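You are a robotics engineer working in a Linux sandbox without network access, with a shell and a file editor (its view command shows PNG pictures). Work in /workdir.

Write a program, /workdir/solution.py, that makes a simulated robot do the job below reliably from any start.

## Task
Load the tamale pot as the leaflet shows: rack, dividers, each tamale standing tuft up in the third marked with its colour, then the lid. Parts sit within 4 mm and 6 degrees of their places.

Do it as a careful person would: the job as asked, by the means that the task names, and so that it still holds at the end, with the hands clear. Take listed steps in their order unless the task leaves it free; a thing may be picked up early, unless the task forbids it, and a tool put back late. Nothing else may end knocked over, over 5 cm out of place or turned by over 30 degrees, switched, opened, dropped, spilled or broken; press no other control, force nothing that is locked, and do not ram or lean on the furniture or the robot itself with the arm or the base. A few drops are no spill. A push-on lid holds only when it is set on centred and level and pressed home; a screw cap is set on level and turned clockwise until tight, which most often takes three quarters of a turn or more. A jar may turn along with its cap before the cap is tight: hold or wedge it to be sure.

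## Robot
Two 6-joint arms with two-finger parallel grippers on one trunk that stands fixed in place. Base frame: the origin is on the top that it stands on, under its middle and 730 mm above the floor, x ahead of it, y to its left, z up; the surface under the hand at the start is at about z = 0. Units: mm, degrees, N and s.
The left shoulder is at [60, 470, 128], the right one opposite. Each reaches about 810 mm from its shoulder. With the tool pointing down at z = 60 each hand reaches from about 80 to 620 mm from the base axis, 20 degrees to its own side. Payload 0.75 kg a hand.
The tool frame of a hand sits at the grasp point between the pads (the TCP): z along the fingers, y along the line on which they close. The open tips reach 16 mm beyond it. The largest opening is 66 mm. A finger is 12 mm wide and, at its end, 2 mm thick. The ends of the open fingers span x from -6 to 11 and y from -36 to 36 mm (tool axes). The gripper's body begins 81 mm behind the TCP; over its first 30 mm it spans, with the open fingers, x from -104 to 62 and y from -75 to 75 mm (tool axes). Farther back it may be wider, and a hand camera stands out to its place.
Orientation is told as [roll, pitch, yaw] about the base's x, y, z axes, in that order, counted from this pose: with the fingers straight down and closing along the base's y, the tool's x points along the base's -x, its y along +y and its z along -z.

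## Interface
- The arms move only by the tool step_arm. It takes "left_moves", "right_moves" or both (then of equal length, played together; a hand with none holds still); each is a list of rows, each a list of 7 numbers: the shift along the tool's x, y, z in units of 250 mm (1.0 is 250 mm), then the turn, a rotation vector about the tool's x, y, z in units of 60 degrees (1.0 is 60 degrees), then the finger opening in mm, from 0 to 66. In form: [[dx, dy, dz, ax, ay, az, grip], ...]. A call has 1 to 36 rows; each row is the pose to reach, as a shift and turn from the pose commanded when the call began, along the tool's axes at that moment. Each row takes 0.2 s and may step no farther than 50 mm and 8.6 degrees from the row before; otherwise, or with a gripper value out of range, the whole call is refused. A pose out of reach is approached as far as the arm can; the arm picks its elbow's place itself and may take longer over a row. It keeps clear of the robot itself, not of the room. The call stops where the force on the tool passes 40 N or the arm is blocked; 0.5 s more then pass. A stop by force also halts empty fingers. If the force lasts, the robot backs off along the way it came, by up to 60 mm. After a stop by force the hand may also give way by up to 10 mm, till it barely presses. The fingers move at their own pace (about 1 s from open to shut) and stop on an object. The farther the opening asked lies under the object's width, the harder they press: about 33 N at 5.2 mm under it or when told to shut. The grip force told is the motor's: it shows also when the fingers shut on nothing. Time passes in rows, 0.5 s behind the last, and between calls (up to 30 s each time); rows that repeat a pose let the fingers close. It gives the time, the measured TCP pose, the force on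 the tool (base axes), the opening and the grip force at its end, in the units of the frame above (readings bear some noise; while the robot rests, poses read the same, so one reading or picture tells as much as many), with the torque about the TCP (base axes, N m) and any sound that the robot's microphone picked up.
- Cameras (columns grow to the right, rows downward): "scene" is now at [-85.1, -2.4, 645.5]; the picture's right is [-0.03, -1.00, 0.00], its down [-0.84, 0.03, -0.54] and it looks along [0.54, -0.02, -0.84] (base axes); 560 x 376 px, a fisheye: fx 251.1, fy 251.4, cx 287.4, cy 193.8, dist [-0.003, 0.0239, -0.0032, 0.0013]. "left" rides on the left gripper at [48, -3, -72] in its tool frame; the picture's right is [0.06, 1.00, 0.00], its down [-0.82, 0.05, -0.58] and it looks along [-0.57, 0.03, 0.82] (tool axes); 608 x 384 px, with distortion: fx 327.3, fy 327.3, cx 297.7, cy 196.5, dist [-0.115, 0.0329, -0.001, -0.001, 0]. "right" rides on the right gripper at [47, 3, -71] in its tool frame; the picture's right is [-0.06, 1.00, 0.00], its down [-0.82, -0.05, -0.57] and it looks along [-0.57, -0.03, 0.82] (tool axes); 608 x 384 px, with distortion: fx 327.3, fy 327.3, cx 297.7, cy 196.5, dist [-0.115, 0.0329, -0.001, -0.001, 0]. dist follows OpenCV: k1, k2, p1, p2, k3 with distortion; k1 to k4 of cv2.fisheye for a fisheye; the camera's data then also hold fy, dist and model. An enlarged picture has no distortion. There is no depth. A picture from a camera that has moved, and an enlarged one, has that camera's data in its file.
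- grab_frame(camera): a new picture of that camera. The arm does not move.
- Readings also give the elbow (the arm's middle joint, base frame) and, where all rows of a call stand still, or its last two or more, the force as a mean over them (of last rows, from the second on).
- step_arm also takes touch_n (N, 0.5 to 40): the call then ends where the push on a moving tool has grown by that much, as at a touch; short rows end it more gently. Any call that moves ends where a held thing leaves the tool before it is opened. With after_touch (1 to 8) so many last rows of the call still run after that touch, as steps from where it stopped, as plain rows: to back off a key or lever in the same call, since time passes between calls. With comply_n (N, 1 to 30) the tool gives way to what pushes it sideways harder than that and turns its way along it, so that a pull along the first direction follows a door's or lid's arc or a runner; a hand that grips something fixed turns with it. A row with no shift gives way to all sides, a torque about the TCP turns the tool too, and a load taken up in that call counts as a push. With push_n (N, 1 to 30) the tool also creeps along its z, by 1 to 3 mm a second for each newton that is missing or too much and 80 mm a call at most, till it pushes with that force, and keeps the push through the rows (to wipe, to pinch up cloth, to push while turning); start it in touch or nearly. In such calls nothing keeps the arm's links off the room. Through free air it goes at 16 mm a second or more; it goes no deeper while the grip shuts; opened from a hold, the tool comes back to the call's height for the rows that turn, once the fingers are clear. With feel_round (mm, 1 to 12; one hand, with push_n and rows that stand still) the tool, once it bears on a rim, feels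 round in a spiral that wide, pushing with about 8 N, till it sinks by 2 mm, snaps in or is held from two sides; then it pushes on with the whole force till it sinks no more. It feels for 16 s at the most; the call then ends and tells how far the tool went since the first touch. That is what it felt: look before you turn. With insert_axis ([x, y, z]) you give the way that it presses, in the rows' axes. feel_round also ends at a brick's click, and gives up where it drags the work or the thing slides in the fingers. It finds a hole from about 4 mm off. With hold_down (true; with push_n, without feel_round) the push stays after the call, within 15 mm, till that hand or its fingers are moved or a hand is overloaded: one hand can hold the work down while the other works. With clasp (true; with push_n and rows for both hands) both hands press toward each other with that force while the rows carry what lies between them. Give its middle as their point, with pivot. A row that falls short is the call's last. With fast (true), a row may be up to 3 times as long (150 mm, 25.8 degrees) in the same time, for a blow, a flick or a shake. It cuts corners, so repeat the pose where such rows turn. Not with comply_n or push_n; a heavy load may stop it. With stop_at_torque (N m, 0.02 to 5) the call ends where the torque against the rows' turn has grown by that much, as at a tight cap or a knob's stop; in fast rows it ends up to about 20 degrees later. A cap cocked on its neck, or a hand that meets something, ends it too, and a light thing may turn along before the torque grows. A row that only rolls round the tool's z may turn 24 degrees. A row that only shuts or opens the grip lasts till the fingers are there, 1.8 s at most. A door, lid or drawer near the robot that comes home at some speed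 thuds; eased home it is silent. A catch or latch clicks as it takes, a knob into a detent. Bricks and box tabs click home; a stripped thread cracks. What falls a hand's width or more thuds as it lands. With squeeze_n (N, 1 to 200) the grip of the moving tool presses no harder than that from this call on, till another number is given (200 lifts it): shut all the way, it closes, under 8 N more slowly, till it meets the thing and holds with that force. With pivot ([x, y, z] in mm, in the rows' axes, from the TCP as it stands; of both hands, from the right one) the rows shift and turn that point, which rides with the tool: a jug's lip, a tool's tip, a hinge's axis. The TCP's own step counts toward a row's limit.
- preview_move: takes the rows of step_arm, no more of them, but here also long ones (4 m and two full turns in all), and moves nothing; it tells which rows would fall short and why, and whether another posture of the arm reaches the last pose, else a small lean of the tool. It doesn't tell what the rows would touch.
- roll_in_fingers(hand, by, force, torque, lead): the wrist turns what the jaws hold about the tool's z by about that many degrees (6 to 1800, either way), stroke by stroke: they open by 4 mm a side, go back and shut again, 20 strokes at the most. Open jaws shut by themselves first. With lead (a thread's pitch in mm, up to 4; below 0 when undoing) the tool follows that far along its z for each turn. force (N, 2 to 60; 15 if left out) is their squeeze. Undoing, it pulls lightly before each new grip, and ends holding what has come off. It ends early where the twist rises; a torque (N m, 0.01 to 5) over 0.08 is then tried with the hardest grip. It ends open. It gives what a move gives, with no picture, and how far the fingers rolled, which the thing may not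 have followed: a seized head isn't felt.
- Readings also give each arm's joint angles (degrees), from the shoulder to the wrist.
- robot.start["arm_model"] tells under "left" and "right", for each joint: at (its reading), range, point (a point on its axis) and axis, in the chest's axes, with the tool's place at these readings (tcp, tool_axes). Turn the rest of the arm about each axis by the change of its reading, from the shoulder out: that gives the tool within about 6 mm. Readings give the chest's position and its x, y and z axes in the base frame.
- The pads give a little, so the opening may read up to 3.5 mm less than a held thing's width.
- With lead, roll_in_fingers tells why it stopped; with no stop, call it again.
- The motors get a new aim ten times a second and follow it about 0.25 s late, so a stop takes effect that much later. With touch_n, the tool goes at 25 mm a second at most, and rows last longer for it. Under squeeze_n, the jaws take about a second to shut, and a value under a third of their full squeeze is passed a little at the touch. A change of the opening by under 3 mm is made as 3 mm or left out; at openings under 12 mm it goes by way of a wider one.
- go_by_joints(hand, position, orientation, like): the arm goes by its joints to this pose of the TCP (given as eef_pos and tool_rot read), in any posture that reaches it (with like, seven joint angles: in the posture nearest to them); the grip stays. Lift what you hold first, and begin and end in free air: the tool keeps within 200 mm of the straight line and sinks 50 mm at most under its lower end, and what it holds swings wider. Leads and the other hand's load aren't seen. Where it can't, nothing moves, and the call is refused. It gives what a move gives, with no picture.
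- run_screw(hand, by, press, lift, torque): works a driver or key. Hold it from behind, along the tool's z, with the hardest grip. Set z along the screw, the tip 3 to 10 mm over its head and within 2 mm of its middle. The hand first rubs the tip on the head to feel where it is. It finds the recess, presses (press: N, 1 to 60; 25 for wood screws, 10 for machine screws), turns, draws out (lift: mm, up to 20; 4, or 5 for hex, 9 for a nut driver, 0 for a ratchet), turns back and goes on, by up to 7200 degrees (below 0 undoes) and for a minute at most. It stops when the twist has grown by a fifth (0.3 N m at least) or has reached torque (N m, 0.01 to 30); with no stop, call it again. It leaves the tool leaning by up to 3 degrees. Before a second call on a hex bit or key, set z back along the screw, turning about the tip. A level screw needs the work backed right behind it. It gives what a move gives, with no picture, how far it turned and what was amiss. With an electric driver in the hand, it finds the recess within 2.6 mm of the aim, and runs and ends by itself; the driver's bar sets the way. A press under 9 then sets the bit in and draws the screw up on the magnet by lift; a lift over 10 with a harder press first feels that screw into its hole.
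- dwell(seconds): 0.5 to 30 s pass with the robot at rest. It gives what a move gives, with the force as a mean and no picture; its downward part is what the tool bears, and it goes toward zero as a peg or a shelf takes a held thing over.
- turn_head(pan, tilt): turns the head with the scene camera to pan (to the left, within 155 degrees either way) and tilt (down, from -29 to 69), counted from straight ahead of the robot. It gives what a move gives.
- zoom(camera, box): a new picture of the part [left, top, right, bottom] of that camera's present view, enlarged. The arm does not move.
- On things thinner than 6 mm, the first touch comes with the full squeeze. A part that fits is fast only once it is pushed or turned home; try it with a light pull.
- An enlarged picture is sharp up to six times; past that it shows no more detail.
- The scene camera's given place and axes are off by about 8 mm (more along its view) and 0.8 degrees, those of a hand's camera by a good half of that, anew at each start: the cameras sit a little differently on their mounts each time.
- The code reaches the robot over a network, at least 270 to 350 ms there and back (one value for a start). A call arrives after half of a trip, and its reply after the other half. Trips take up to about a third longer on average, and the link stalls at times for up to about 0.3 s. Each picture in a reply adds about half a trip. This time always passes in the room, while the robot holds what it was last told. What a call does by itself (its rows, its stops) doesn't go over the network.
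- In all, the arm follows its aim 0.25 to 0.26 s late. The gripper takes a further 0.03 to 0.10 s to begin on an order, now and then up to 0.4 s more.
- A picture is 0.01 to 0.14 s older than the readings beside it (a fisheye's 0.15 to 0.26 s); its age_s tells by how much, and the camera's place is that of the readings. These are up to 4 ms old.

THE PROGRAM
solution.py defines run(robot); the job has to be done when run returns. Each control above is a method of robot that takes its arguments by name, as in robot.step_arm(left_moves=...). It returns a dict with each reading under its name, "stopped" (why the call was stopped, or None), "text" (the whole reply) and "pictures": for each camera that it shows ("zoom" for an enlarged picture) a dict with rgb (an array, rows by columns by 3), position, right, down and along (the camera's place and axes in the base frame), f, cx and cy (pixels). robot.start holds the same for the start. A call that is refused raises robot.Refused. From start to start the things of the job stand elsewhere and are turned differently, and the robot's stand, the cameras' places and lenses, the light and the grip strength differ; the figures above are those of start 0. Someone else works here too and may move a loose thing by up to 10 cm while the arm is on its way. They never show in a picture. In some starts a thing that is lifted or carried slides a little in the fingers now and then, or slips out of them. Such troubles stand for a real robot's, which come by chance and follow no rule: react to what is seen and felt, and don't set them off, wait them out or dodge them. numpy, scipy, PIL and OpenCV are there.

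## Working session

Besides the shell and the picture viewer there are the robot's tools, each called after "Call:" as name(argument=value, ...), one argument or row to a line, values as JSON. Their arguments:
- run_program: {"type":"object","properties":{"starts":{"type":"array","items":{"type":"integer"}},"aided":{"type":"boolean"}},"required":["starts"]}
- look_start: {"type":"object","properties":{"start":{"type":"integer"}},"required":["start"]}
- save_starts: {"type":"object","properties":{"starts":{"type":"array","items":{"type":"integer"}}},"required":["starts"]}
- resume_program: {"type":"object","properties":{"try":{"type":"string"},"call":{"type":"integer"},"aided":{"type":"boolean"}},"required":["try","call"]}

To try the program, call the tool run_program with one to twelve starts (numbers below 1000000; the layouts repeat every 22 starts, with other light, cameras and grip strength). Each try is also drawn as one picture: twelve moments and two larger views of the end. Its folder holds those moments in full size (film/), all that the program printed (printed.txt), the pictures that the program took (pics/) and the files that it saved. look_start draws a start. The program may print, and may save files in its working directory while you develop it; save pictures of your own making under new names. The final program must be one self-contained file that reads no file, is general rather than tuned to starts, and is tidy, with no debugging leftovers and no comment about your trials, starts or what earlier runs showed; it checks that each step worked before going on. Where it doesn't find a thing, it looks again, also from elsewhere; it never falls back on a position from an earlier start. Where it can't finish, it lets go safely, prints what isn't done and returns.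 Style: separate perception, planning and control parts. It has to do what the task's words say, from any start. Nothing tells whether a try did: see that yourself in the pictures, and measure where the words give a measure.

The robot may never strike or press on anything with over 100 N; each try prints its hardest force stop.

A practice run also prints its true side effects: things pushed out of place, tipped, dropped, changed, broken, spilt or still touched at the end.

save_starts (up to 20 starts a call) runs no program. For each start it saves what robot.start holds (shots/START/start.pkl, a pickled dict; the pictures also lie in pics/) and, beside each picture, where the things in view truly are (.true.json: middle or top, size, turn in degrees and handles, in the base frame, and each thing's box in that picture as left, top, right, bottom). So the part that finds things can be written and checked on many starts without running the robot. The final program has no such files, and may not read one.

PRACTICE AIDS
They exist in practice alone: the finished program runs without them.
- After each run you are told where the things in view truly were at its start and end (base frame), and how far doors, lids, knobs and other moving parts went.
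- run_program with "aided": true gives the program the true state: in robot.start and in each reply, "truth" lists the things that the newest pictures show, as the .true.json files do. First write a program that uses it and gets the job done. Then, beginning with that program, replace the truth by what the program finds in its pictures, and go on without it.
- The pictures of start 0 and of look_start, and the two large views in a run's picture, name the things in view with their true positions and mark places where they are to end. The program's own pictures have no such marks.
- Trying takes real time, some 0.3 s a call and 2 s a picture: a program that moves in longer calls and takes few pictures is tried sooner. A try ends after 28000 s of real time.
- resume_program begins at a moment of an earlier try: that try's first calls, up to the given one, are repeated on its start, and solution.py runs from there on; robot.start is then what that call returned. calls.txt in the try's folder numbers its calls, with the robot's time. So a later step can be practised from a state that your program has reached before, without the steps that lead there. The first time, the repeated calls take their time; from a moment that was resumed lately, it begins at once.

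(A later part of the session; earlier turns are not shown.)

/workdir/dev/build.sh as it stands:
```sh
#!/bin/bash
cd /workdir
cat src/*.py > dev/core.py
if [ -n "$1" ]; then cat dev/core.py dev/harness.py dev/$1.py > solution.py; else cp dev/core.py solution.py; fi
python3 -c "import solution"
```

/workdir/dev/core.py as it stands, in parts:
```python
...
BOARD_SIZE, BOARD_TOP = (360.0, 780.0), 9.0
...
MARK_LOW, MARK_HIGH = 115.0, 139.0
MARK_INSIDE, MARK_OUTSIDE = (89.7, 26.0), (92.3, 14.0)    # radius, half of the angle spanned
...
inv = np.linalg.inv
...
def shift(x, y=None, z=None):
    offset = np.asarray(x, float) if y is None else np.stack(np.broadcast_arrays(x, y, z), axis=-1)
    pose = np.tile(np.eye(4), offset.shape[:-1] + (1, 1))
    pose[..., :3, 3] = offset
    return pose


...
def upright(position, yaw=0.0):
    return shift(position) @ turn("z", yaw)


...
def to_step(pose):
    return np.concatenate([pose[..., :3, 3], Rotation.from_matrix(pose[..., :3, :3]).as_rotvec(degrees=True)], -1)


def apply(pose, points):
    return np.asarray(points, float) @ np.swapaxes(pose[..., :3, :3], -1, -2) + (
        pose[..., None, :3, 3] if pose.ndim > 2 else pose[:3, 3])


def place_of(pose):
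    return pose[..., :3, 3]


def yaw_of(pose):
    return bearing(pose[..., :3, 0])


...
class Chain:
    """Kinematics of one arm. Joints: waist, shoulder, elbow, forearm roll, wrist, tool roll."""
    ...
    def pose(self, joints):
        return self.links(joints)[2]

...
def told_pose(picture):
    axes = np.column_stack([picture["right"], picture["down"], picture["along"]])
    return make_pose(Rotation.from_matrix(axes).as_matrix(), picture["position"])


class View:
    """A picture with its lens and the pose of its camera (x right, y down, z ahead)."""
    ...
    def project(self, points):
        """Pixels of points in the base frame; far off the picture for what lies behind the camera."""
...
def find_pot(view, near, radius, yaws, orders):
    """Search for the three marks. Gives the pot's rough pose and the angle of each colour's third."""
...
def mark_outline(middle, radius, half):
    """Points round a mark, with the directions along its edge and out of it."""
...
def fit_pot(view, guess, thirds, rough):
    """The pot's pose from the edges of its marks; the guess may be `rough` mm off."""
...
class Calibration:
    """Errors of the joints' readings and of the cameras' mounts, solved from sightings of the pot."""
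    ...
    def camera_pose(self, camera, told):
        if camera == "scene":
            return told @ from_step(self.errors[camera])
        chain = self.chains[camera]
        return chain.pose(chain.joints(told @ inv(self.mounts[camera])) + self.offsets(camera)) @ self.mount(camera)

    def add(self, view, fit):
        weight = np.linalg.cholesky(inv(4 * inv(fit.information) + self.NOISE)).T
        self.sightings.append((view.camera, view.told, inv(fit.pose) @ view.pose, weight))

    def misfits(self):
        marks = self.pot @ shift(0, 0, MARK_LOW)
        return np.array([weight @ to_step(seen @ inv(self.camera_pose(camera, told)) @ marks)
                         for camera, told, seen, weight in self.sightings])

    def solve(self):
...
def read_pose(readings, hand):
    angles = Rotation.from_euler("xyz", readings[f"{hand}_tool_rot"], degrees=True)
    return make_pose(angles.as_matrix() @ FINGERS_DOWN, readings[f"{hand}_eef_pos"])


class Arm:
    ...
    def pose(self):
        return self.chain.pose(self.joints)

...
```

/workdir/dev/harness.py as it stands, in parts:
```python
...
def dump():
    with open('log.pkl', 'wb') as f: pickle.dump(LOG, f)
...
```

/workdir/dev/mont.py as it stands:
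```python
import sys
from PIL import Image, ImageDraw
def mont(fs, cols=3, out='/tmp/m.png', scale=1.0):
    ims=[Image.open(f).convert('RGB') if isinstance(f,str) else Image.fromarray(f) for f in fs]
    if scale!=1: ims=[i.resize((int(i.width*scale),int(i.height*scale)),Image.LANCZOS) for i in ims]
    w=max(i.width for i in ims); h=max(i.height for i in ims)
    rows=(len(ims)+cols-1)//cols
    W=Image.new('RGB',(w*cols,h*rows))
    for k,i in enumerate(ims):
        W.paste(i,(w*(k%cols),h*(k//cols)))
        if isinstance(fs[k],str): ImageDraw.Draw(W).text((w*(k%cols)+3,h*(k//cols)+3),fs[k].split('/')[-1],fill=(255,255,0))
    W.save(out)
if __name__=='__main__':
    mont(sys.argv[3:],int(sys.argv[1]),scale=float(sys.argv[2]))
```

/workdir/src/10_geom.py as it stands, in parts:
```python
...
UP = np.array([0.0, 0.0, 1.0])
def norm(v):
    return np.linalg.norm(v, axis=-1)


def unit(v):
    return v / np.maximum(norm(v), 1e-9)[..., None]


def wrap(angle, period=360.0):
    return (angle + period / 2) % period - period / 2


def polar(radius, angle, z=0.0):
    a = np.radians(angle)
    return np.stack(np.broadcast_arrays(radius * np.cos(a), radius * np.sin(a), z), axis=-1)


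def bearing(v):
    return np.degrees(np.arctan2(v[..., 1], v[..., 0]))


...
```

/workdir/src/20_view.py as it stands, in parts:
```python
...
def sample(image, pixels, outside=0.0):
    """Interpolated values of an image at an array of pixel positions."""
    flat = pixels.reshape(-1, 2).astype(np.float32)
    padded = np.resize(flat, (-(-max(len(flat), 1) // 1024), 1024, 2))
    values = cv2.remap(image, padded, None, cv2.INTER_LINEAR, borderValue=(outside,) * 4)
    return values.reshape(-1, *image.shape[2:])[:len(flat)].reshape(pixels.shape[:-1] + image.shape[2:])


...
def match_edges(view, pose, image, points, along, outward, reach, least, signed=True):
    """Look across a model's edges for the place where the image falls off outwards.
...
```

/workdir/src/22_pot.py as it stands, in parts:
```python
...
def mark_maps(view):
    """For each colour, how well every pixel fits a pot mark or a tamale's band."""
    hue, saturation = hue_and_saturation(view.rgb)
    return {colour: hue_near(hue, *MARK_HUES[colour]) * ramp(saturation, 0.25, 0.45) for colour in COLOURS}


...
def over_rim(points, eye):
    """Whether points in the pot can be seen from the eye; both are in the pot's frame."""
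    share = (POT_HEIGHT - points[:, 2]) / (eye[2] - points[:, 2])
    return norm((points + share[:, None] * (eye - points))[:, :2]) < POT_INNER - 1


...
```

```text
left [239.15  73.37 253.55] [ 0.06 -1.36 -0.13 -0.29 -0.12  0.25] [-0.55 -2.27  1.35]
skip 60 0 0 300 [ 60.43  37.63  11.22  -0.   131.15   0.43]
left [314.9   26.56 225.  ] [-0.25 -0.05 -1.2   0.56  0.17 -0.46] [-0.8   2.34 -1.6 ]
left [320.48  72.86 273.73] [-0.18 -1.52 -0.17  0.19  0.02 -0.1 ] [ 0.12 -0.86 -3.53]
left [275.28  42.73 275.58] [ 0.27 -0.37 -0.9  -0.28  0.07  0.43] [ 1.12  0.27 -1.48]
left [250. 230. 185.] [-0.13 -0.02 -0.   -0.11 -0.25 -0.04] [0.4 0.7 2.1]
left [430. 310. 185.] [-0.06 -0.13  0.01 -0.03 -0.37  0.08] [0.5 0.5 1.1]
left [440. 110. 210.] [-0.19 -2.07  0.2   0.08 -0.72 -0.13] [ 0.3 -0.7 -6.2]
left [140. 120. 185.] [ 0.08 -0.17  0.09 -0.05 -0.41 -0.15] [ 0.2 -1.1  1.4]
right [296.02 -59.53 280.58] [ 0.05  0.01 -1.48  0.03  0.29 -0.03] [-1.42  0.73 -1.38]
right [326.84 -36.11 249.38] [-0.17 -0.1  -1.29 -0.03  0.21 -0.03] [-0.54 -0.29 -0.68]
right [305.29 -20.39 249.98] [ 0.2  -0.56 -0.53 -0.11 -0.27  0.16] [ 1.21  0.29 -0.18]
right [ 308.54 -120.04  256.41] [-0.21 -1.4   0.08  0.48 -0.39 -0.51] [ 0.96  0.04 -4.11]
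right [237.52 -78.18 255.39] [ 0.27 -0.68 -0.7  -0.83  0.09  0.64] [-1.82 -1.82 -1.89]
skip 60 0 0 300 [ 60.26  37.24  11.23   0.   131.54   0.26]
right [313.97 -31.62 225.  ] [-0.11 -0.35 -0.77  0.12 -0.21 -0.16] [ 0.13 -0.38  0.3 ]
right [320.06 -78.32 275.82] [-0.27 -1.33 -0.39  0.19  0.21 -0.31] [ 0.34  2.22 -3.32]
right [274.67 -47.32 278.03] [ 0.18 -0.22 -1.04 -0.2   0.12 -0.03] [ 0.33 -0.78 -0.13]
right [420. -60. 210.] [ 0.26 -2.08  0.12 -0.5  -0.48  0.37] [ 1.2  0.8 -6.6]
right [ 400. -240.  185.] [ 0.   -0.27  0.06 -0.01 -0.35 -0.04] [ 1.2 -1.5  1. ]
right [ 400. -400.  185.] [-0.08  0.08 -0.01 -0.23 -0.5   0.35] [-2.  -0.2  0.8]
right [ 230. -280.  185.] [ 0.2   0.09  0.03 -0.01 -0.38  0.27] [ 0.2 -0.1  1.2]
right [ 150. -100.  185.] [-0.02 -0.44  0.28  0.09 -0.49 -0.16] [-0.8  1.4 -1.1]
right [ 200. -450.  185.] [-0.   -0.05 -0.19 -0.01 -0.2  -0.2 ] [-0.8  0.1  0.4]
right [  70. -260.  185.] [ 0.05  0.04 -0.02 -0.11 -0.15 -0.04] [-0.3  0.5  0.4]

start 11: the program ran to its end; ended at 158 s after 93 calls; force stops 0; side effects: none; picture: runs/011_start11/film.png
truly, at the start (base frame, mm): steaming rack middle [177.0, 242.0, 61.0], turned -83.0 degrees; divider middle [447.0, -170.0, 58.0], turned 0.0 degrees; divider middle [447.0, -240.0, 58.0], turned 0.0 degrees; divider middle [447.0, -310.0, 58.0], turned 0.0 degrees; green tamale middle [94.0, -174.0, 50.0], turned 96.0 degrees; green tamale middle [259.0, -207.0, 59.0], turned -98.0 degrees; green tamale middle [272.0, -312.0, 59.0], turned 4.0 degrees; red tamale middle [74.0, -306.0, 50.0], turned 85.0 degrees; red tamale middle [450.0, -472.0, 20.0], turned -2.0 degrees; pink tamale middle [271.0, -378.0, 59.0], turned 98.0 degrees; pink tamale middle [201.0, -380.0,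 59.0], turned 124.0 degrees; pink tamale middle [353.0, -274.0, 59.0], turned -155.0 degrees; tamale pot lid middle [420.0, 290.0, 31.0], turned -90.0 degrees; milk fudge middle [230.0, 701.0, 9.0], turned 176.0 degrees; tamale pot middle [332.0, -2.0, 80.0], turned -90.0 degrees; coconut bar middle [90.0, 691.0, 9.0], turned -175.0 degrees
truly, at the end (base frame, mm): steaming rack middle [177.0, 242.0, 61.0], turned -83.0 degrees; divider middle [447.0, -170.0, 58.0], turned 0.0 degrees; divider middle [447.0, -240.0, 58.0], turned 0.0 degrees; divider middle [447.0, -310.0, 58.0], turned 0.0 degrees; green tamale middle [94.0, -174.0, 50.0], turned 96.0 degrees; green tamale middle [259.0, -207.0, 59.0], turned -98.0 degrees; green tamale middle [272.0, -312.0, 59.0], turned 4.0 degrees; red tamale middle [74.0, -306.0, 50.0], turned 85.0 degrees; red tamale middle [467.0, 27.0, 59.0], turned 55.0 degrees; red tamale middle [450.0, -472.0, 20.0], turned -2.0 degrees; pink tamale middle [271.0, -378.0, 59.0], turned 98.0 degrees; pink tamale middle [201.0, -380.0, 59.0], turned 124.0 degrees; pink tamale middle [353.0, -274.0, 59.0], turned -155.0 degrees; tamale pot lid middle [420.0, 290.0, 31.0], turned -90.0 degrees; milk fudge middle [230.0, 701.0, 9.0], turned 176.0 degrees; coconut bar middle [90.0, 691.0, 9.0], turned -175.0 degrees
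truly, parts that move: pink gift box right inner wall turns from 90 (shut) to 0 (open) degrees: 0 at the start, 0 to 0 on the way, 0 at the end
 35.68 -15.5   89.24  -0.06 107.04  35.56] [35.7, -15.6, 0.0, 89.3, 0.0, 107.0, 35.5]
[ 35.8  -15.54  89.24  -0.12 107.    35.56]
left [296.62  54.44 278.47] [-0.1  -0.12 -1.19  0.04 -0.05 -0.06] [-1.52 -0.84 -0.77]
left [326.81  31.23 247.08] [-0.11 -0.26 -0.93  0.05  0.18 -0.18] [-0.21 -0.23 -0.28]
left [306.06  16.03 247.68] [ 0.15 -0.44 -0.62 -0.08 -0.01  0.07] [ 1.04 -0.03  0.22]
left [308.9  114.17 254.87] [-0.03 -1.51  0.08  0.32 -0.47 -0.4 ] [ 1.6  -0.27 -3.67]
left [238.89  72.88 253.83] [ 0.08 -1.26 -0.71 -0.6  -0.17  0.6 ] [-1.39 -1.68 -0.33]
skip 60 0 0 300 [ 60.49  37.66  11.23  -0.   131.11   0.49]
left [314.74  26.45 225.  ] [-0.04 -0.33 -0.76  0.37 -0.13 -0.22] [ 0.36  0.95 -0.1 ]
left [319.99  73.16 273.67] [-0.06 -1.7   0.02 -0.04 -0.19 -0.06] [-0.49 -1.36 -3.97]
left [275.76  42.75 275.91] [ 0.01 -0.42 -0.56  0.04 -0.38 -0.1 ] [0.44 0.25 0.59]
left [250. 230. 185.] [-0.    0.13 -0.15 -0.01 -0.06 -0.3 ] [0.2 0.2 2.7]
left [430. 310. 185.] [-0.06 -0.13 -0.19  0.06 -0.39 -0.31] [-0.6  0.1 -0.1]
left [440. 110. 210.] [-0.09 -1.78 -0.37  0.11  0.05 -0.13] [ 0.6 -1.4 -6.2]
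left [140. 120. 185.] [ 0.1  -0.06 -0.18 -0.01  0.04 -0.08] [ 0.7 -0.7  1.3]
right [295.96 -59.91 279.79] [-0.01 -0.39 -0.7  -0.11 -0.38  0.01] [-0.86  1.31 -0.49]
right [327.34 -36.45 248.66] [-0.15 -0.18 -1.04  0.06  0.11 -0.21] [ 0.26 -1.85 -0.56]
right [304.73 -20.28 249.24] [ 0.14 -0.48 -0.67 -0.04  0.05  0.07] [ 1.07  0.08 -0.54]
right [ 308.49 -120.11  255.56] [-0.19 -1.61  0.42  0.64 -0.8  -0.56] [ 2.31  0.21 -3.36]
right [237.71 -78.44 254.6 ] [ 0.1  -1.15 -0.28 -0.5   0.02  0.33] [-1.51  0.74 -2.2 ]
skip 60 0 0 300 [ 60.21  37.27  11.23   0.   131.5    0.21]
right [313.81 -31.92 225.  ] [ 0.02 -0.07 -1.28  0.41  0.42 -0.46] [ 1.29 -2.08 -0.3 ]
right [320.76 -78.14 275.34] [-0.02 -1.66  0.12  0.03 -0.06 -0.16] [-0.16  0.84 -3.14]
right [274.32 -46.79 277.43] [ 0.17 -0.38 -0.86 -0.23  0.07  0.46] [ 1.08  0.39 -0.03]
right [420. -60. 210.] [-0.06 -1.98  0.04 -0.2  -0.44  0.23] [ 0.3  0.1 -5.4]
right [ 400. -240.  185.] [-0.02 -0.27  0.12 -0.04 -0.33 -0.14] [-0.  -0.2 -0.7]
right [ 400. -400.  185.] [ 0.01 -0.11  0.07  0.06 -0.32 -0.16] [-0.5 -0.3  0.5]
right [ 230. -280.  185.] [-0.07  0.06 -0.15 -0.04 -0.17 -0.27] [-1.   0.   0.3]
right [ 150. -100.  185.] [-0.02 -0.2  -0.01  0.07 -0.25  0.13] [-0.2  0.2  0.1]
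right [ 200. -450.  185.] [-0.04 -0.25  0.24 -0.24 -0.54 -0.06] [-0.5  0.   2.2]
right [  70. -260.  185.] [-0.03  0.01  0.08  0.19 -0.27 -0.21] [0.2 0.1 0.3]

start 21: the program ran to its end; ended at 164 s after 93 calls; force stops 0; side effects: none; picture: runs/011_start21/film.png
truly, at the start (base frame, mm): steaming rack middle [166.0, 261.0, 61.0], turned -106.0 degrees; divider middle [447.0, -170.0, 58.0], turned 0.0 degrees; divider middle [447.0, -240.0, 58.0], turned 0.0 degrees; divider middle [447.0, -310.0, 58.0], turned 0.0 degrees; green tamale middle [175.0, 35.0, 59.0], turned -49.0 degrees; green tamale middle [235.0, -176.0, 59.0], turned 108.0 degrees; green tamale middle [230.0, -246.0, 59.0], turned -99.0 degrees; red tamale middle [73.0, -251.0, 20.0], turned -90.0 degrees; red tamale middle [475.0, -39.0, 59.0], turned 39.0 degrees; red tamale middle [394.0, -467.0, 19.0], turned -176.0 degrees; pink tamale middle [207.0, -382.0, 59.0], turned 18.0 degrees; pink tamale middle [68.0, -71.0, 50.0], turned 121.0 degrees; pink tamale middle [344.0, -331.0, 59.0], turned -57.0 degrees; tamale pot lid middle [420.0, 290.0, 31.0], turned -90.0 degrees; milk fudge middle [230.0, 701.0, 9.0], turned 176.0 degrees; coconut bar middle [90.0, 691.0, 9.0], turned -175.0 degrees
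truly, at the end (base frame, mm): steaming rack middle [166.0, 261.0, 61.0], turned -106.0 degrees; divider middle [447.0, -170.0, 58.0], turned 0.0 degrees; divider middle [447.0, -240.0, 58.0], turned 0.0 degrees; divider middle [447.0, -310.0, 58.0], turned 0.0 degrees; green tamale middle [175.0, 35.0, 59.0], turned -49.0 degrees; green tamale middle [235.0, -176.0, 59.0], turned 108.0 degrees; green tamale middle [230.0, -246.0, 59.0], turned -99.0 degrees; red tamale middle [73.0, -251.0, 20.0], turned -90.0 degrees; red tamale middle [475.0, -39.0, 59.0], turned 39.0 degrees; red tamale middle [394.0, -467.0, 19.0], turned -176.0 degrees; pink tamale middle [207.0, -382.0, 59.0], turned 18.0 degrees; pink tamale middle [68.0, -71.0, 50.0], turned 121.0 degrees; pink tamale middle [344.0, -331.0, 59.0], turned -57.0 degrees; tamale pot lid middle [420.0, 290.0, 31.0], turned -90.0 degrees; milk fudge middle [230.0, 701.0, 9.0], turned 176.0 degrees; coconut bar middle [90.0, 691.0, 9.0], turned -175.0 degrees
truly, parts that move: pink gift box right inner wall turns from 90 (shut) to 0 (open) degrees: 0 at the start, 0 to 0 on the way, 0 at the end
 -20.45  81.09  -0.04 120.    35.25] [35.3, -20.4, 0.0, 81.1, 0.0, 120.0, 35.2]
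[ 35.4  -20.45  81.07  -0.14 120.08  35.23]
left [294.79  57.34 279.57] [ 0.06  0.1  -1.21  0.    0.02  0.1 ] [-0.59 -0.04  0.83]
left [328.15  34.08 248.71] [-0.1  -0.41 -0.73 -0.02 -0.03 -0.33] [ 0.05 -0.38 -1.61]
left [302.96  15.92 249.38] [ 0.14 -0.51 -0.59 -0.16 -0.11  0.23] [ 0.04 -0.52 -0.68]
left [307.46 117.49 254.83] [-0.47 -1.44  0.07  0.65 -0.12 -0.89] [ 0.54 -1.79 -2.93]
left [236.57  75.65 253.76] [-0.13 -0.8  -0.82 -0.31  0.16  0.04] [-2.57 -0.35  2.04]
skip 60 0 0 300 [ 60.51  37.35  11.22  -0.   131.43   0.51]
left [312.8  29.3 225. ] [-0.18 -0.42 -0.5   0.28 -0.08 -0.14] [ 0.9 -0.1  1. ]
left [322.31  75.14 275.57] [-0.08 -1.53 -0.2   0.15  0.07 -0.28] [ 1.39 -0.64 -5.37]
left [273.02  41.56 277.93] [ 0.08 -0.31 -0.85 -0.06 -0.08  0.3 ] [ 0.58  1.54 -0.73]
left [250. 230. 185.] [ 0.05 -0.03  0.17 -0.21 -0.45  0.19] [-0.3  0.   3.6]
left [430. 310. 185.] [-0.06  0.04 -0.36 -0.09 -0.07  0.15] [-1.4  0.4 -1.1]
left [440. 110. 210.] [ 0.08 -2.08  0.2   0.05 -0.63  0.15] [ 0.7 -0.1 -5.2]
left [140. 120. 185.] [ 0.11 -0.23 -0.05  0.06 -0.29  0.16] [ 0.7 -0.6 -0. ]
right [296.44 -59.28 280.4 ] [-0.06  0.16 -1.42 -0.02  0.12 -0.24] [-1.74  0.18  0.1 ]
right [326.85 -35.62 249.17] [-0.21 -0.48 -0.59  0.03 -0.04 -0.28] [ 1.45  0.42 -1.07]
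right [305.67 -20.61 249.69] [ 0.25 -0.73 -0.18 -0.1  -0.17 -0.05] [ 2.13  0.61 -0.29]
right [ 308.93 -119.69  256.33] [ 0.08 -1.57  0.18 -0.02 -0.51  0.1 ] [ 1.97 -1.01 -3.63]
right [238.   -77.96 255.4 ] [-0.01 -0.55 -0.65 -0.21 -0.33  0.02] [-2.4  -3.54 -0.  ]
skip 60 0 0 300 [ 60.23  37.3   11.22   0.   131.48   0.23]
right [314.41 -31.34 225.  ] [ 0.12  0.03 -1.57  0.1   0.23  0.14] [ 0.19 -3.86 -1.6 ]
right [319.85 -77.87 275.65] [-0.17 -1.84  0.11  0.17 -0.14 -0.46] [-0.15  1.87 -8.05]
right [274.89 -47.59 277.63] [ 0.23 -0.5  -0.5  -0.15 -0.38  0.23] [ 0.31 -2.41  3.47]
right [420. -60. 210.] [ 0.15 -1.89  0.07 -0.14 -0.69  0.07] [  0.3  -0.  -12. ]
right [ 400. -240.  185.] [-0.17 -0.43  0.07  0.11 -0.19 -0.46] [ 0.8  0.3 -1.7]
right [ 400. -400.  185.] [ 0.27  0.03 -0.1  -0.22 -0.21  0.4 ] [-1.7 -1.  -0.4]
right [ 230. -280.  185.] [ 0.06  0.13 -0.07 -0.04 -0.32 -0.14] [-0.4 -1.   0.7]
right [ 150. -100.  185.] [ 0.17 -0.31 -0.05 -0.14 -0.28  0.37] [ 0.3  0.  -1.3]
right [ 200. -450.  185.] [ 0.27 -0.35 -0.08  0.04 -0.37  0.34] [-0.8 -1.4  0.5]
right [  70. -260.  185.] [ 0.24  0.33 -0.16  0.06 -0.37  0.24] [ 1.  -1.6  0.3]
```

```bash
cd /workdir && cat > dev/lg.py <<'EOF'
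import sys, pickle, glob, time
sys.path.insert(0,'/workdir/dev')
from core import *
from mont import mont
np.set_printoptions(suppress=True, linewidth=200, precision=2)
RUNS=sorted(glob.glob('/workdir/runs/01[01]_start*'))
def load(d):
    L=pickle.load(open(d+'/log.pkl','rb'))
    for v in L['views']:
        v['pic']=dict(v['pic']); v['pic']['rgb']=cv2.imdecode(v['pic']['rgb'],1)
    return L
def setup(L):
    s=L['start']; hands=('left','right')
    chains={h:Chain(s['arm_model'][h],np.array(s['chest position'])) for h in hands}
    mounts={h:inv(read_pose(s,h))@told_pose(s['pictures'][h]) for h in hands}
    return Calibration(chains,mounts)
def mk(cal,v):
    return View(v['camera'],v['pic'],cal.camera_pose(v['camera'],told_pose(v['pic'])))
def dots(img,px,col=(255,255,0),k=1):
    for p in np.round(np.asarray(px).reshape(-1,2)*k+(k-1)/2).astype(int):
        if 0<=p[0]<img.shape[1] and 0<=p[1]<img.shape[0]: img[p[1],p[0]]=col
    return img
EOF
cat > dev/t7.py <<'EOF'
from lg import *
L=load(RUNS[0]); cal=setup(L)
print([(v['tag'],v['camera']) for v in L['views']])
print(L['views'][9]['truth'])
mont([v['pic']['rgb'] for v in L['views'] if v['tag']=='pot'][:9],3,scale=0.8)
EOF
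dev/build.sh e5; cd dev && python3 t7.py
```

```text
[('wide', 'scene'), ('tile', 'scene'), ('tile', 'scene'), ('tile', 'scene'), ('tile', 'scene'), ('tile', 'scene'), ('tile', 'scene'), ('tile', 'scene'), ('tile', 'scene'), ('pot', 'scene'), ('pot', 'left'), ('pot', 'left'), ('pot', 'left'), ('pot', 'left'), ('pot', 'left'), ('pot', 'left'), ('pot', 'left'), ('pot', 'left'), ('misc', 'left'), ('misc', 'left'), ('misc', 'left'), ('misc', 'left'), ('pot', 'right'), ('pot', 'right'), ('pot', 'right'), ('pot', 'right'), ('pot', 'right'), ('pot', 'right'), ('pot', 'right'), ('pot', 'right'), ('misc', 'right'), ('misc', 'right'), ('misc', 'right'), ('misc', 'right'), ('misc', 'right'), ('misc', 'right'), ('misc', 'right')]
[{'name': 'steaming rack', 'centre': [249.0, 213.0, 63.0], 'size': [176.0, 176.0, 108.0], 'yaw': -90.0, 'tilt': 0, 'foot_top_z': [9.0, 117.0]}, {'name': 'divider', 'centre': [447.0, -170.0, 58.0], 'size': [83.0, 2.0, 98.0], 'yaw': 0.0, 'tilt': 2, 'foot_top_z': [9.0, 107.0]}, {'name': 'divider', 'centre': [447.0, -240.0, 58.0], 'size': [83.0, 2.0, 98.0], 'yaw': 0.0, 'tilt': 2, 'foot_top_z': [9.0, 107.0]}, {'name': 'divider', 'centre': [447.0, -310.0, 58.0], 'size': [83.0, 2.0, 98.0], 'yaw': 0.0, 'tilt': 2, 'foot_top_z': [9.0, 107.0]}, {'name': 'green tamale', 'centre': [193.0, 55.0, 59.0], 'size': [39.0, 39.0, 100.0], 'yaw': 25.0, 'tilt': 0, 'foot_top_z': [9.0, 109.0]}, {'name': 'green tamale', 'centre': [85.0, -97.0, 20.0], 'size': [39.0, 39.0, 100.0], 'yaw': -89.0, 'tilt': 90, 'foot_top_z': [-7.0, 47.0]}, {'name': 'green tamale', 'centre': [202.0, -473.0, 19.0], 'size': [39.0, 39.0, 100.0], 'yaw': 0.0, 'tilt': 90, 'foot_top_z': [-5.0, 43.0]}, {'name': 'red tamale', 'centre': [271.0, -179.0, 59.0], 'size': [39.0, 39.0, 100.0], 'yaw': -20.0, 'tilt': 0, 'foot_top_z':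 [9.0, 109.0]}, {'name': 'red tamale', 'centre': [484.0, 81.0, 59.0], 'size': [39.0, 39.0, 100.0], 'yaw': -4.0, 'tilt': 0, 'foot_top_z': [9.0, 109.0]}, {'name': 'red tamale', 'centre': [440.0, -376.0, 59.0], 'size': [39.0, 39.0, 100.0], 'yaw': -53.0, 'tilt': 0, 'foot_top_z': [9.0, 109.0]}, {'name': 'pink tamale', 'centre': [64.0, -185.0, 50.0], 'size': [39.0, 39.0, 100.0], 'yaw': -97.0, 'tilt': 0, 'foot_top_z': [0.0, 100.0]}, {'name': 'pink tamale', 'centre': [257.0, -335.0, 59.0], 'size': [39.0, 39.0, 100.0], 'yaw': 145.0, 'tilt': 0, 'foot_top_z': [9.0, 109.0]}, {'name': 'pink tamale', 'centre': [599.0, -337.0, 19.0], 'size': [39.0, 39.0, 100.0], 'yaw': 94.0, 'tilt': 90, 'foot_top_z': [-5.0, 43.0]}, {'name': 'tamale pot lid', 'centre': [420.0, 290.0, 31.0], 'size': [190.0, 190.0, 43.0], 'yaw': -90.0, 'tilt': 0, 'foot_top_z': [9.0, 52.0]}, {'name': 'milk fudge', 'centre': [230.0, 701.0, 9.0], 'size': [58.0, 34.0, 17.0], 'yaw': 176.0, 'tilt': 0, 'foot_top_z': [0.0, 17.0]}, {'name': 'coconut bar', 'centre': [90.0, 691.0, 9.0], 'size': [58.0, 34.0, 17.0], 'yaw': -175.0, 'tilt': 0, 'foot_top_z': [0.0, 17.0]}]
```

View /tmp/m.png

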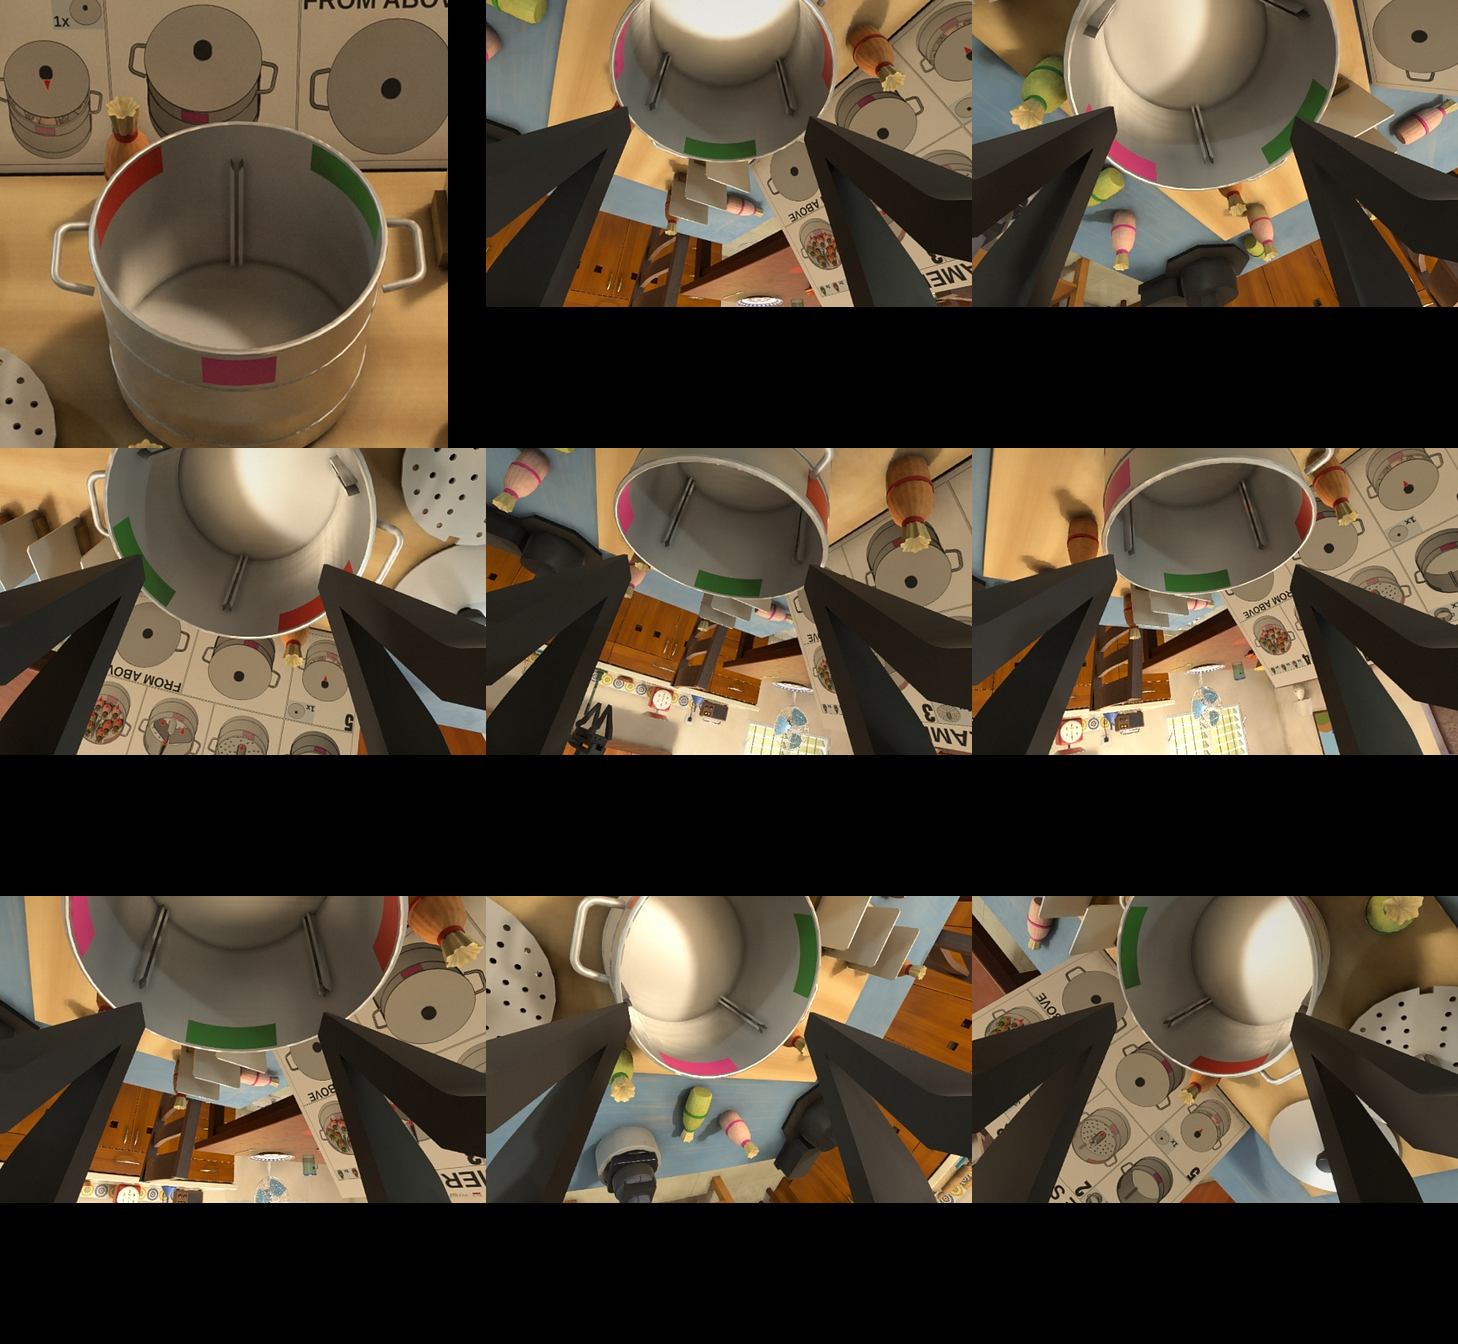

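```bash
cd /workdir/dev && cat > t7.py <<'EOF'
from lg import *
import core
ORDERS=[dict(pink=180,red=60,green=-60),dict(pink=180,red=-60,green=60)]
def calib(L,verbose=True,draw=None):
    cal=setup(L); vs=[v for v in L['views'] if v['tag']=='pot']
    t=time.time()
    wide=mk(cal,L['views'][0])
    pot,thirds=find_pot(wide,np.array([330,0,0]),200,np.arange(0,360,10),ORDERS)
    if verbose: print('wide',place_of(pot),yaw_of(pot),thirds,time.time()-t)
    out=[]
    for i,v in enumerate(vs):
        view=mk(cal,v); t=time.time()
        first=not any(s[0]==v['camera'] for s in cal.sightings)
        if i==0: guess=pot; 
        else: guess=cal.pot
        rough=5
        if first:
            guess,_=find_pot(view,place_of(guess),60,yaw_of(guess)+np.arange(-12,13,3),[thirds]); rough=8
            if guess is None: print('not found'); continue
        fit=fit_pot(view,guess,thirds,rough)
        if i==0: cal.first_pot=upright([*place_of(fit.pose)[:2],BOARD_TOP],yaw_of(fit.pose))
        pred=to_step(inv(cal.pot@shift(0,0,MARK_LOW))@fit.pose)
        if fit.support>30: cal.add(view,fit); cal.solve()
        if verbose: print(v['camera'],fit.support,pred,np.sqrt(np.diag(inv(fit.information))),'%.2f'%(time.time()-t))
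        out.append((view,fit))
    return cal,thirds,out
if __name__=='__main__':
    L=load(RUNS[int(sys.argv[1])]); cal,thirds,out=calib(L)
    print(cal.misfits()); print(cal.errors); print(place_of(cal.pot),yaw_of(cal.pot))
    ims=[]
    for view,fit in out[:6]:
        im=cv2.resize(view.rgb.astype(np.uint8),None,fx=2,fy=2,interpolation=cv2.INTER_CUBIC)
        for a in thirds.values():
            for size in (MARK_INSIDE,MARK_OUTSIDE)[:1 if view.camera!='scene' else 2]:
                dots(im,view.project(apply(fit.pose@shift(0,0,-MARK_LOW),mark_outline(a,*size)[0])),k=2)
        ims.append(im[:500,200:1000] if view.camera!='scene' else im[300:1000,200:1000])
    mont(ims[:4],2)
EOF
python3 t7.py 0
```

```text
wide [324.  -9.   9.] 0.0 {'pink': 180, 'red': 60, 'green': -60} 0.44922327995300293
scene 112 [ 0.    0.   -0.23 -0.85  0.05  0.  ] [0.63 0.11 0.46 0.15 0.26 0.11] 0.14
left 109 [10.24  1.2   3.75 -0.68 -0.28  0.7 ] [0.15 0.14 0.27 0.24 0.26 0.16] 0.22
left 109 [-1.91  2.31 -0.32  0.1   0.32  0.06] [0.35 0.15 0.23 0.24 0.36 0.28] 0.19
left 117 [-0.55 -1.23  0.28 -0.02 -0.51 -0.03] [0.15 0.32 0.22 0.34 0.24 0.26] 0.18
left 113 [ 1.13  1.15  0.01 -0.27  0.42 -0.04] [0.12 0.28 0.3  0.28 0.13 0.09] 0.23
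left 108 [ 0.88  0.14 -0.64 -0.48 -0.15 -0.66] [0.62 0.25 0.51 0.32 0.29 0.39] 0.20
left 136 [ 0.02  0.13 -0.04 -0.07  0.05  0.  ] [0.09 0.08 0.08 0.11 0.15 0.1 ] 0.22
left 134 [-0.13 -0.17 -0.46 -0.35 -0.06  0.2 ] [0.22 0.2  0.26 0.26 0.23 0.19] 0.24
left 135 [ 0.04  0.34 -0.46 -0.13 -0.09 -0.18] [0.23 0.18 0.27 0.25 0.26 0.19] 0.27
right 97 [-11.11   8.97   3.61   3.63   3.11   2.26] [0.51 0.19 0.71 0.49 0.34 0.35] 0.71
right 100 [-0.83 -0.71 -0.82  0.72  0.27  0.32] [0.42 0.18 0.28 0.27 0.44 0.33] 0.38
right 129 [-0.38 -0.39 -0.25  0.1   0.22  0.04] [0.12 0.24 0.18 0.27 0.2  0.19] 0.40
right 104 [ 0.26  0.19  0.11  0.16  0.3  -0.27] [0.41 0.58 0.54 0.31 0.31 0.41] 0.35
right 107 [0.35 0.29 0.56 0.93 0.04 0.92] [0.62 0.28 0.52 0.35 0.29 0.41] 0.46
right 124 [-0.36 -0.18  0.06  0.13  0.3   0.11] [0.09 0.1  0.09 0.12 0.17 0.1 ] 0.41
right 132 [-0.36  0.18 -0.33  0.48  0.13  0.04] [0.23 0.21 0.27 0.27 0.24 0.2 ] 0.44
right 124 [-0.83 -0.04 -0.08  0.06 -0.28  0.06] [0.31 0.21 0.34 0.29 0.28 0.22] 0.44
[[ 0.03  0.01 -0.06  0.36  0.16  0.16]
 [-0.6  -0.53  0.47  0.1   0.1   0.33]
 [ 0.94 -0.5  -0.04  0.41 -0.09 -0.02]
 [ 0.02  0.59 -0.15  0.05  0.47  0.24]
 [-0.45 -0.17 -0.32  0.04 -1.    0.63]
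 [-0.08  0.35 -0.4   0.22  0.11  0.97]
 [ 0.38  0.1  -0.29  0.41 -0.35  0.35]
 [-0.57  0.18  0.24  0.61 -0.43 -0.39]
 [ 0.31 -0.39  0.48  0.    0.02  0.73]
 [-0.1   0.5   0.31  0.1  -0.18 -1.02]
 [-0.63  0.72  0.16 -0.75  0.33 -0.24]
 [-1.01 -0.18  0.21  0.28 -0.25 -0.46]
 [-0.16 -0.7  -0.17  0.14 -1.19  0.25]
 [-0.14 -0.44 -0.64 -0.51 -0.14 -1.1 ]
 [ 0.69  0.28 -0.12 -0.01 -0.65 -0.56]
 [ 0.32  0.03  0.21 -0.74 -0.36 -0.02]
 [ 1.18 -0.04 -0.41  0.13  0.49 -0.1 ]]
{'scene': array([-0.77, -1.46,  1.41,  0.14, -0.54,  0.59]), 'left': array([ 1.56, -1.7 ,  1.92,  0.31,  0.14,  0.09,  0.71,  0.15, -0.19,  0.31,  0.38, -0.44]), 'right': array([ 0.73, -0.55,  0.  ,  0.1 ,  0.05,  0.07,  1.6 ,  0.33,  0.01, -4.52,  0.81,  2.15]), 'pot': array([ 3.32,  5.22, -0.06, -0.  ,  0.  , -0.26])}
[325.79  -5.46   8.94] -0.26583262450451006
```

View /tmp/m.png

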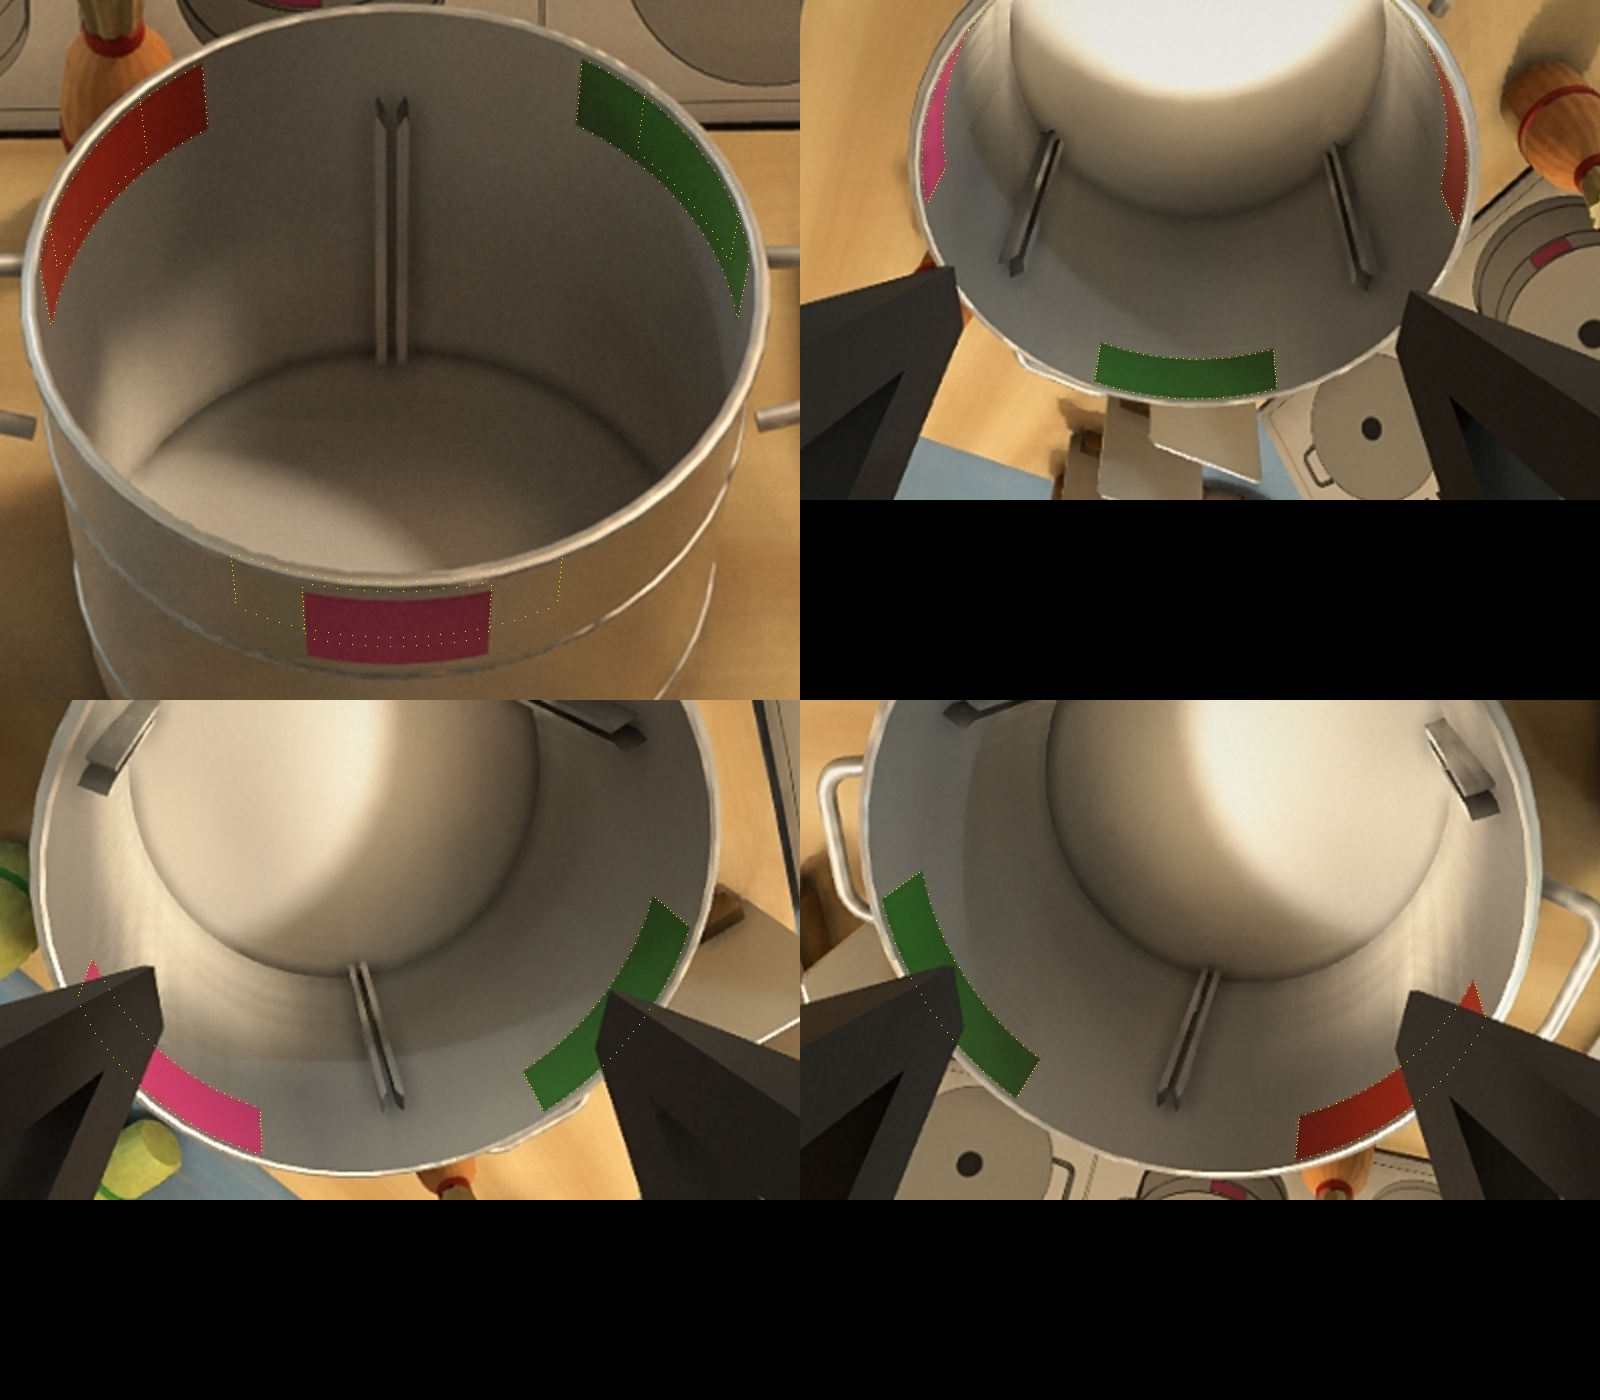

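```bash
cd /workdir/dev && cat > t8.py <<'EOF'
from t7 import *
# collect edge observations once
def observe(view,pose,thirds):
    red, green, blue = np.moveaxis(view.rgb, -1, 0)
    signals = {"pink": (red + blue) / 2 - green, "red": red - 1.3 * green + 0.3 * blue, "green": green - (red + blue) / 2}
    maps = mark_maps(view); eye=place_of(inv(pose)@view.pose); res=[]
    for colour,middle in thirds.items():
        for k,(r,half,lo,hi) in enumerate([(89.7,26,115,139),(92.3,14,107.5,133)]):
            u=np.linspace(-.92,.92,int(half)); w=np.linspace(.1,.9,11)
            for e,(uu,ww) in enumerate([(u,0*u),(u,0*u+1),(0*w-1,w),(0*w+1,w)]):
                ang=middle+uu*half; P=polar(r,ang,lo+ww*(hi-lo))
                al=polar(1.,ang+90) if e<2 else np.tile(UP,(len(P),1)); ou=np.tile((2*e-1)*UP,(len(P),1)) if e<2 else polar(2*e-5,ang+90)
                facing=(unit(P*[1,1,0])*unit(eye-P)).sum(-1)
                seen=(facing<-.25)&over_rim(P,eye) if k==0 else facing>.25
                if seen.sum()==0: continue
                m=match_edges(view,pose,signals[colour],P[seen],al[seen],ou[seen],3 if k==0 else 5,1.5)
                keep=sample(maps[colour],m.pixels-3*m.normals)>.4
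                for p,px,n in zip(m.points[keep],m.pixels[keep],m.normals[keep]):
                    res.append([k,middle,wrap(bearing(p)-middle)/half,(p[2]-lo)/(hi-lo),*px,*n,e])
    return np.array(res)
D=[]
for d in RUNS:
    L=load(d); cal,thirds,out=calib(L,False)
    print(d[-8:],place_of(cal.pot),'%.2f'%yaw_of(cal.pot),[f.support for v,f in out],'%.1f'%norm(cal.misfits()).max())
    obs=[]
    for v,f in out:
        o=observe(v,f.pose@shift(0,0,-MARK_LOW),thirds); v.rgb=None; obs.append((v,o))
    D.append((cal,obs))
pickle.dump(D,open('/tmp/marks.pkl','wb'))
EOF
python3 t8.py
```

```text
0_start1 [325.79  -5.46   8.94] -0.27 [112, 109, 109, 117, 113, 108, 136, 134, 135, 97, 100, 129, 104, 107, 124, 132, 124] 1.5
1_start0 [334.51  -6.03   8.38] -0.60 [135, 114, 117, 104, 115, 112, 126, 135, 143, 91, 96, 112, 110, 106, 115, 131, 133] 5.9
_start11 [328.42  -0.66   8.63] 0.10 [144, 111, 108, 122, 116, 108, 138, 135, 122, 103, 113, 117, 108, 110, 129, 132, 132] 6.1
_start13 [332.24  -0.91   9.25] 0.02 [144, 106, 110, 116, 113, 106, 134, 134, 134, 94, 114, 109, 103, 108, 122, 130, 131] 3.3
_start15 [335.47  -2.62   9.15] 0.18 [143, 113, 112, 110, 118, 113, 125, 134, 133, 96, 118, 127, 102, 112, 118, 133, 142] 4.7
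_start16 [326.06   0.33   8.86] 0.26 [144, 107, 95, 117, 112, 106, 136, 135, 123, 103, 111, 113, 103, 117, 127, 131, 122] 4.8
_start19 [324.8   -0.01   8.2 ] 1.13 [120, 109, 98, 113, 111, 108, 139, 132, 108, 99, 104, 121, 105, 109, 106, 129, 117] 3.8
_start21 [333.48   2.42   8.58] 0.28 [117, 104, 98, 114, 113, 112, 131, 131, 138, 100, 115, 104, 102, 110, 114, 125, 131] 5.4
1_start4 [339.05  -0.03   9.29] 0.67 [123, 108, 118, 117, 113, 109, 131, 130, 133, 99, 123, 105, 101, 109, 126, 128, 133] 6.2
1_start7 [325.96  -0.32   8.41] -0.56 [138, 117, 87, 115, 114, 111, 130, 123, 118, 93, 100, 115, 105, 108, 122, 128, 112] 3.3
1_start9 [335.16   1.63   9.7 ] 0.07 [130, 114, 108, 100, 117, 107, 130, 135, 119, 110, 125, 114, 104, 110, 124, 130, 131] 5.6
```

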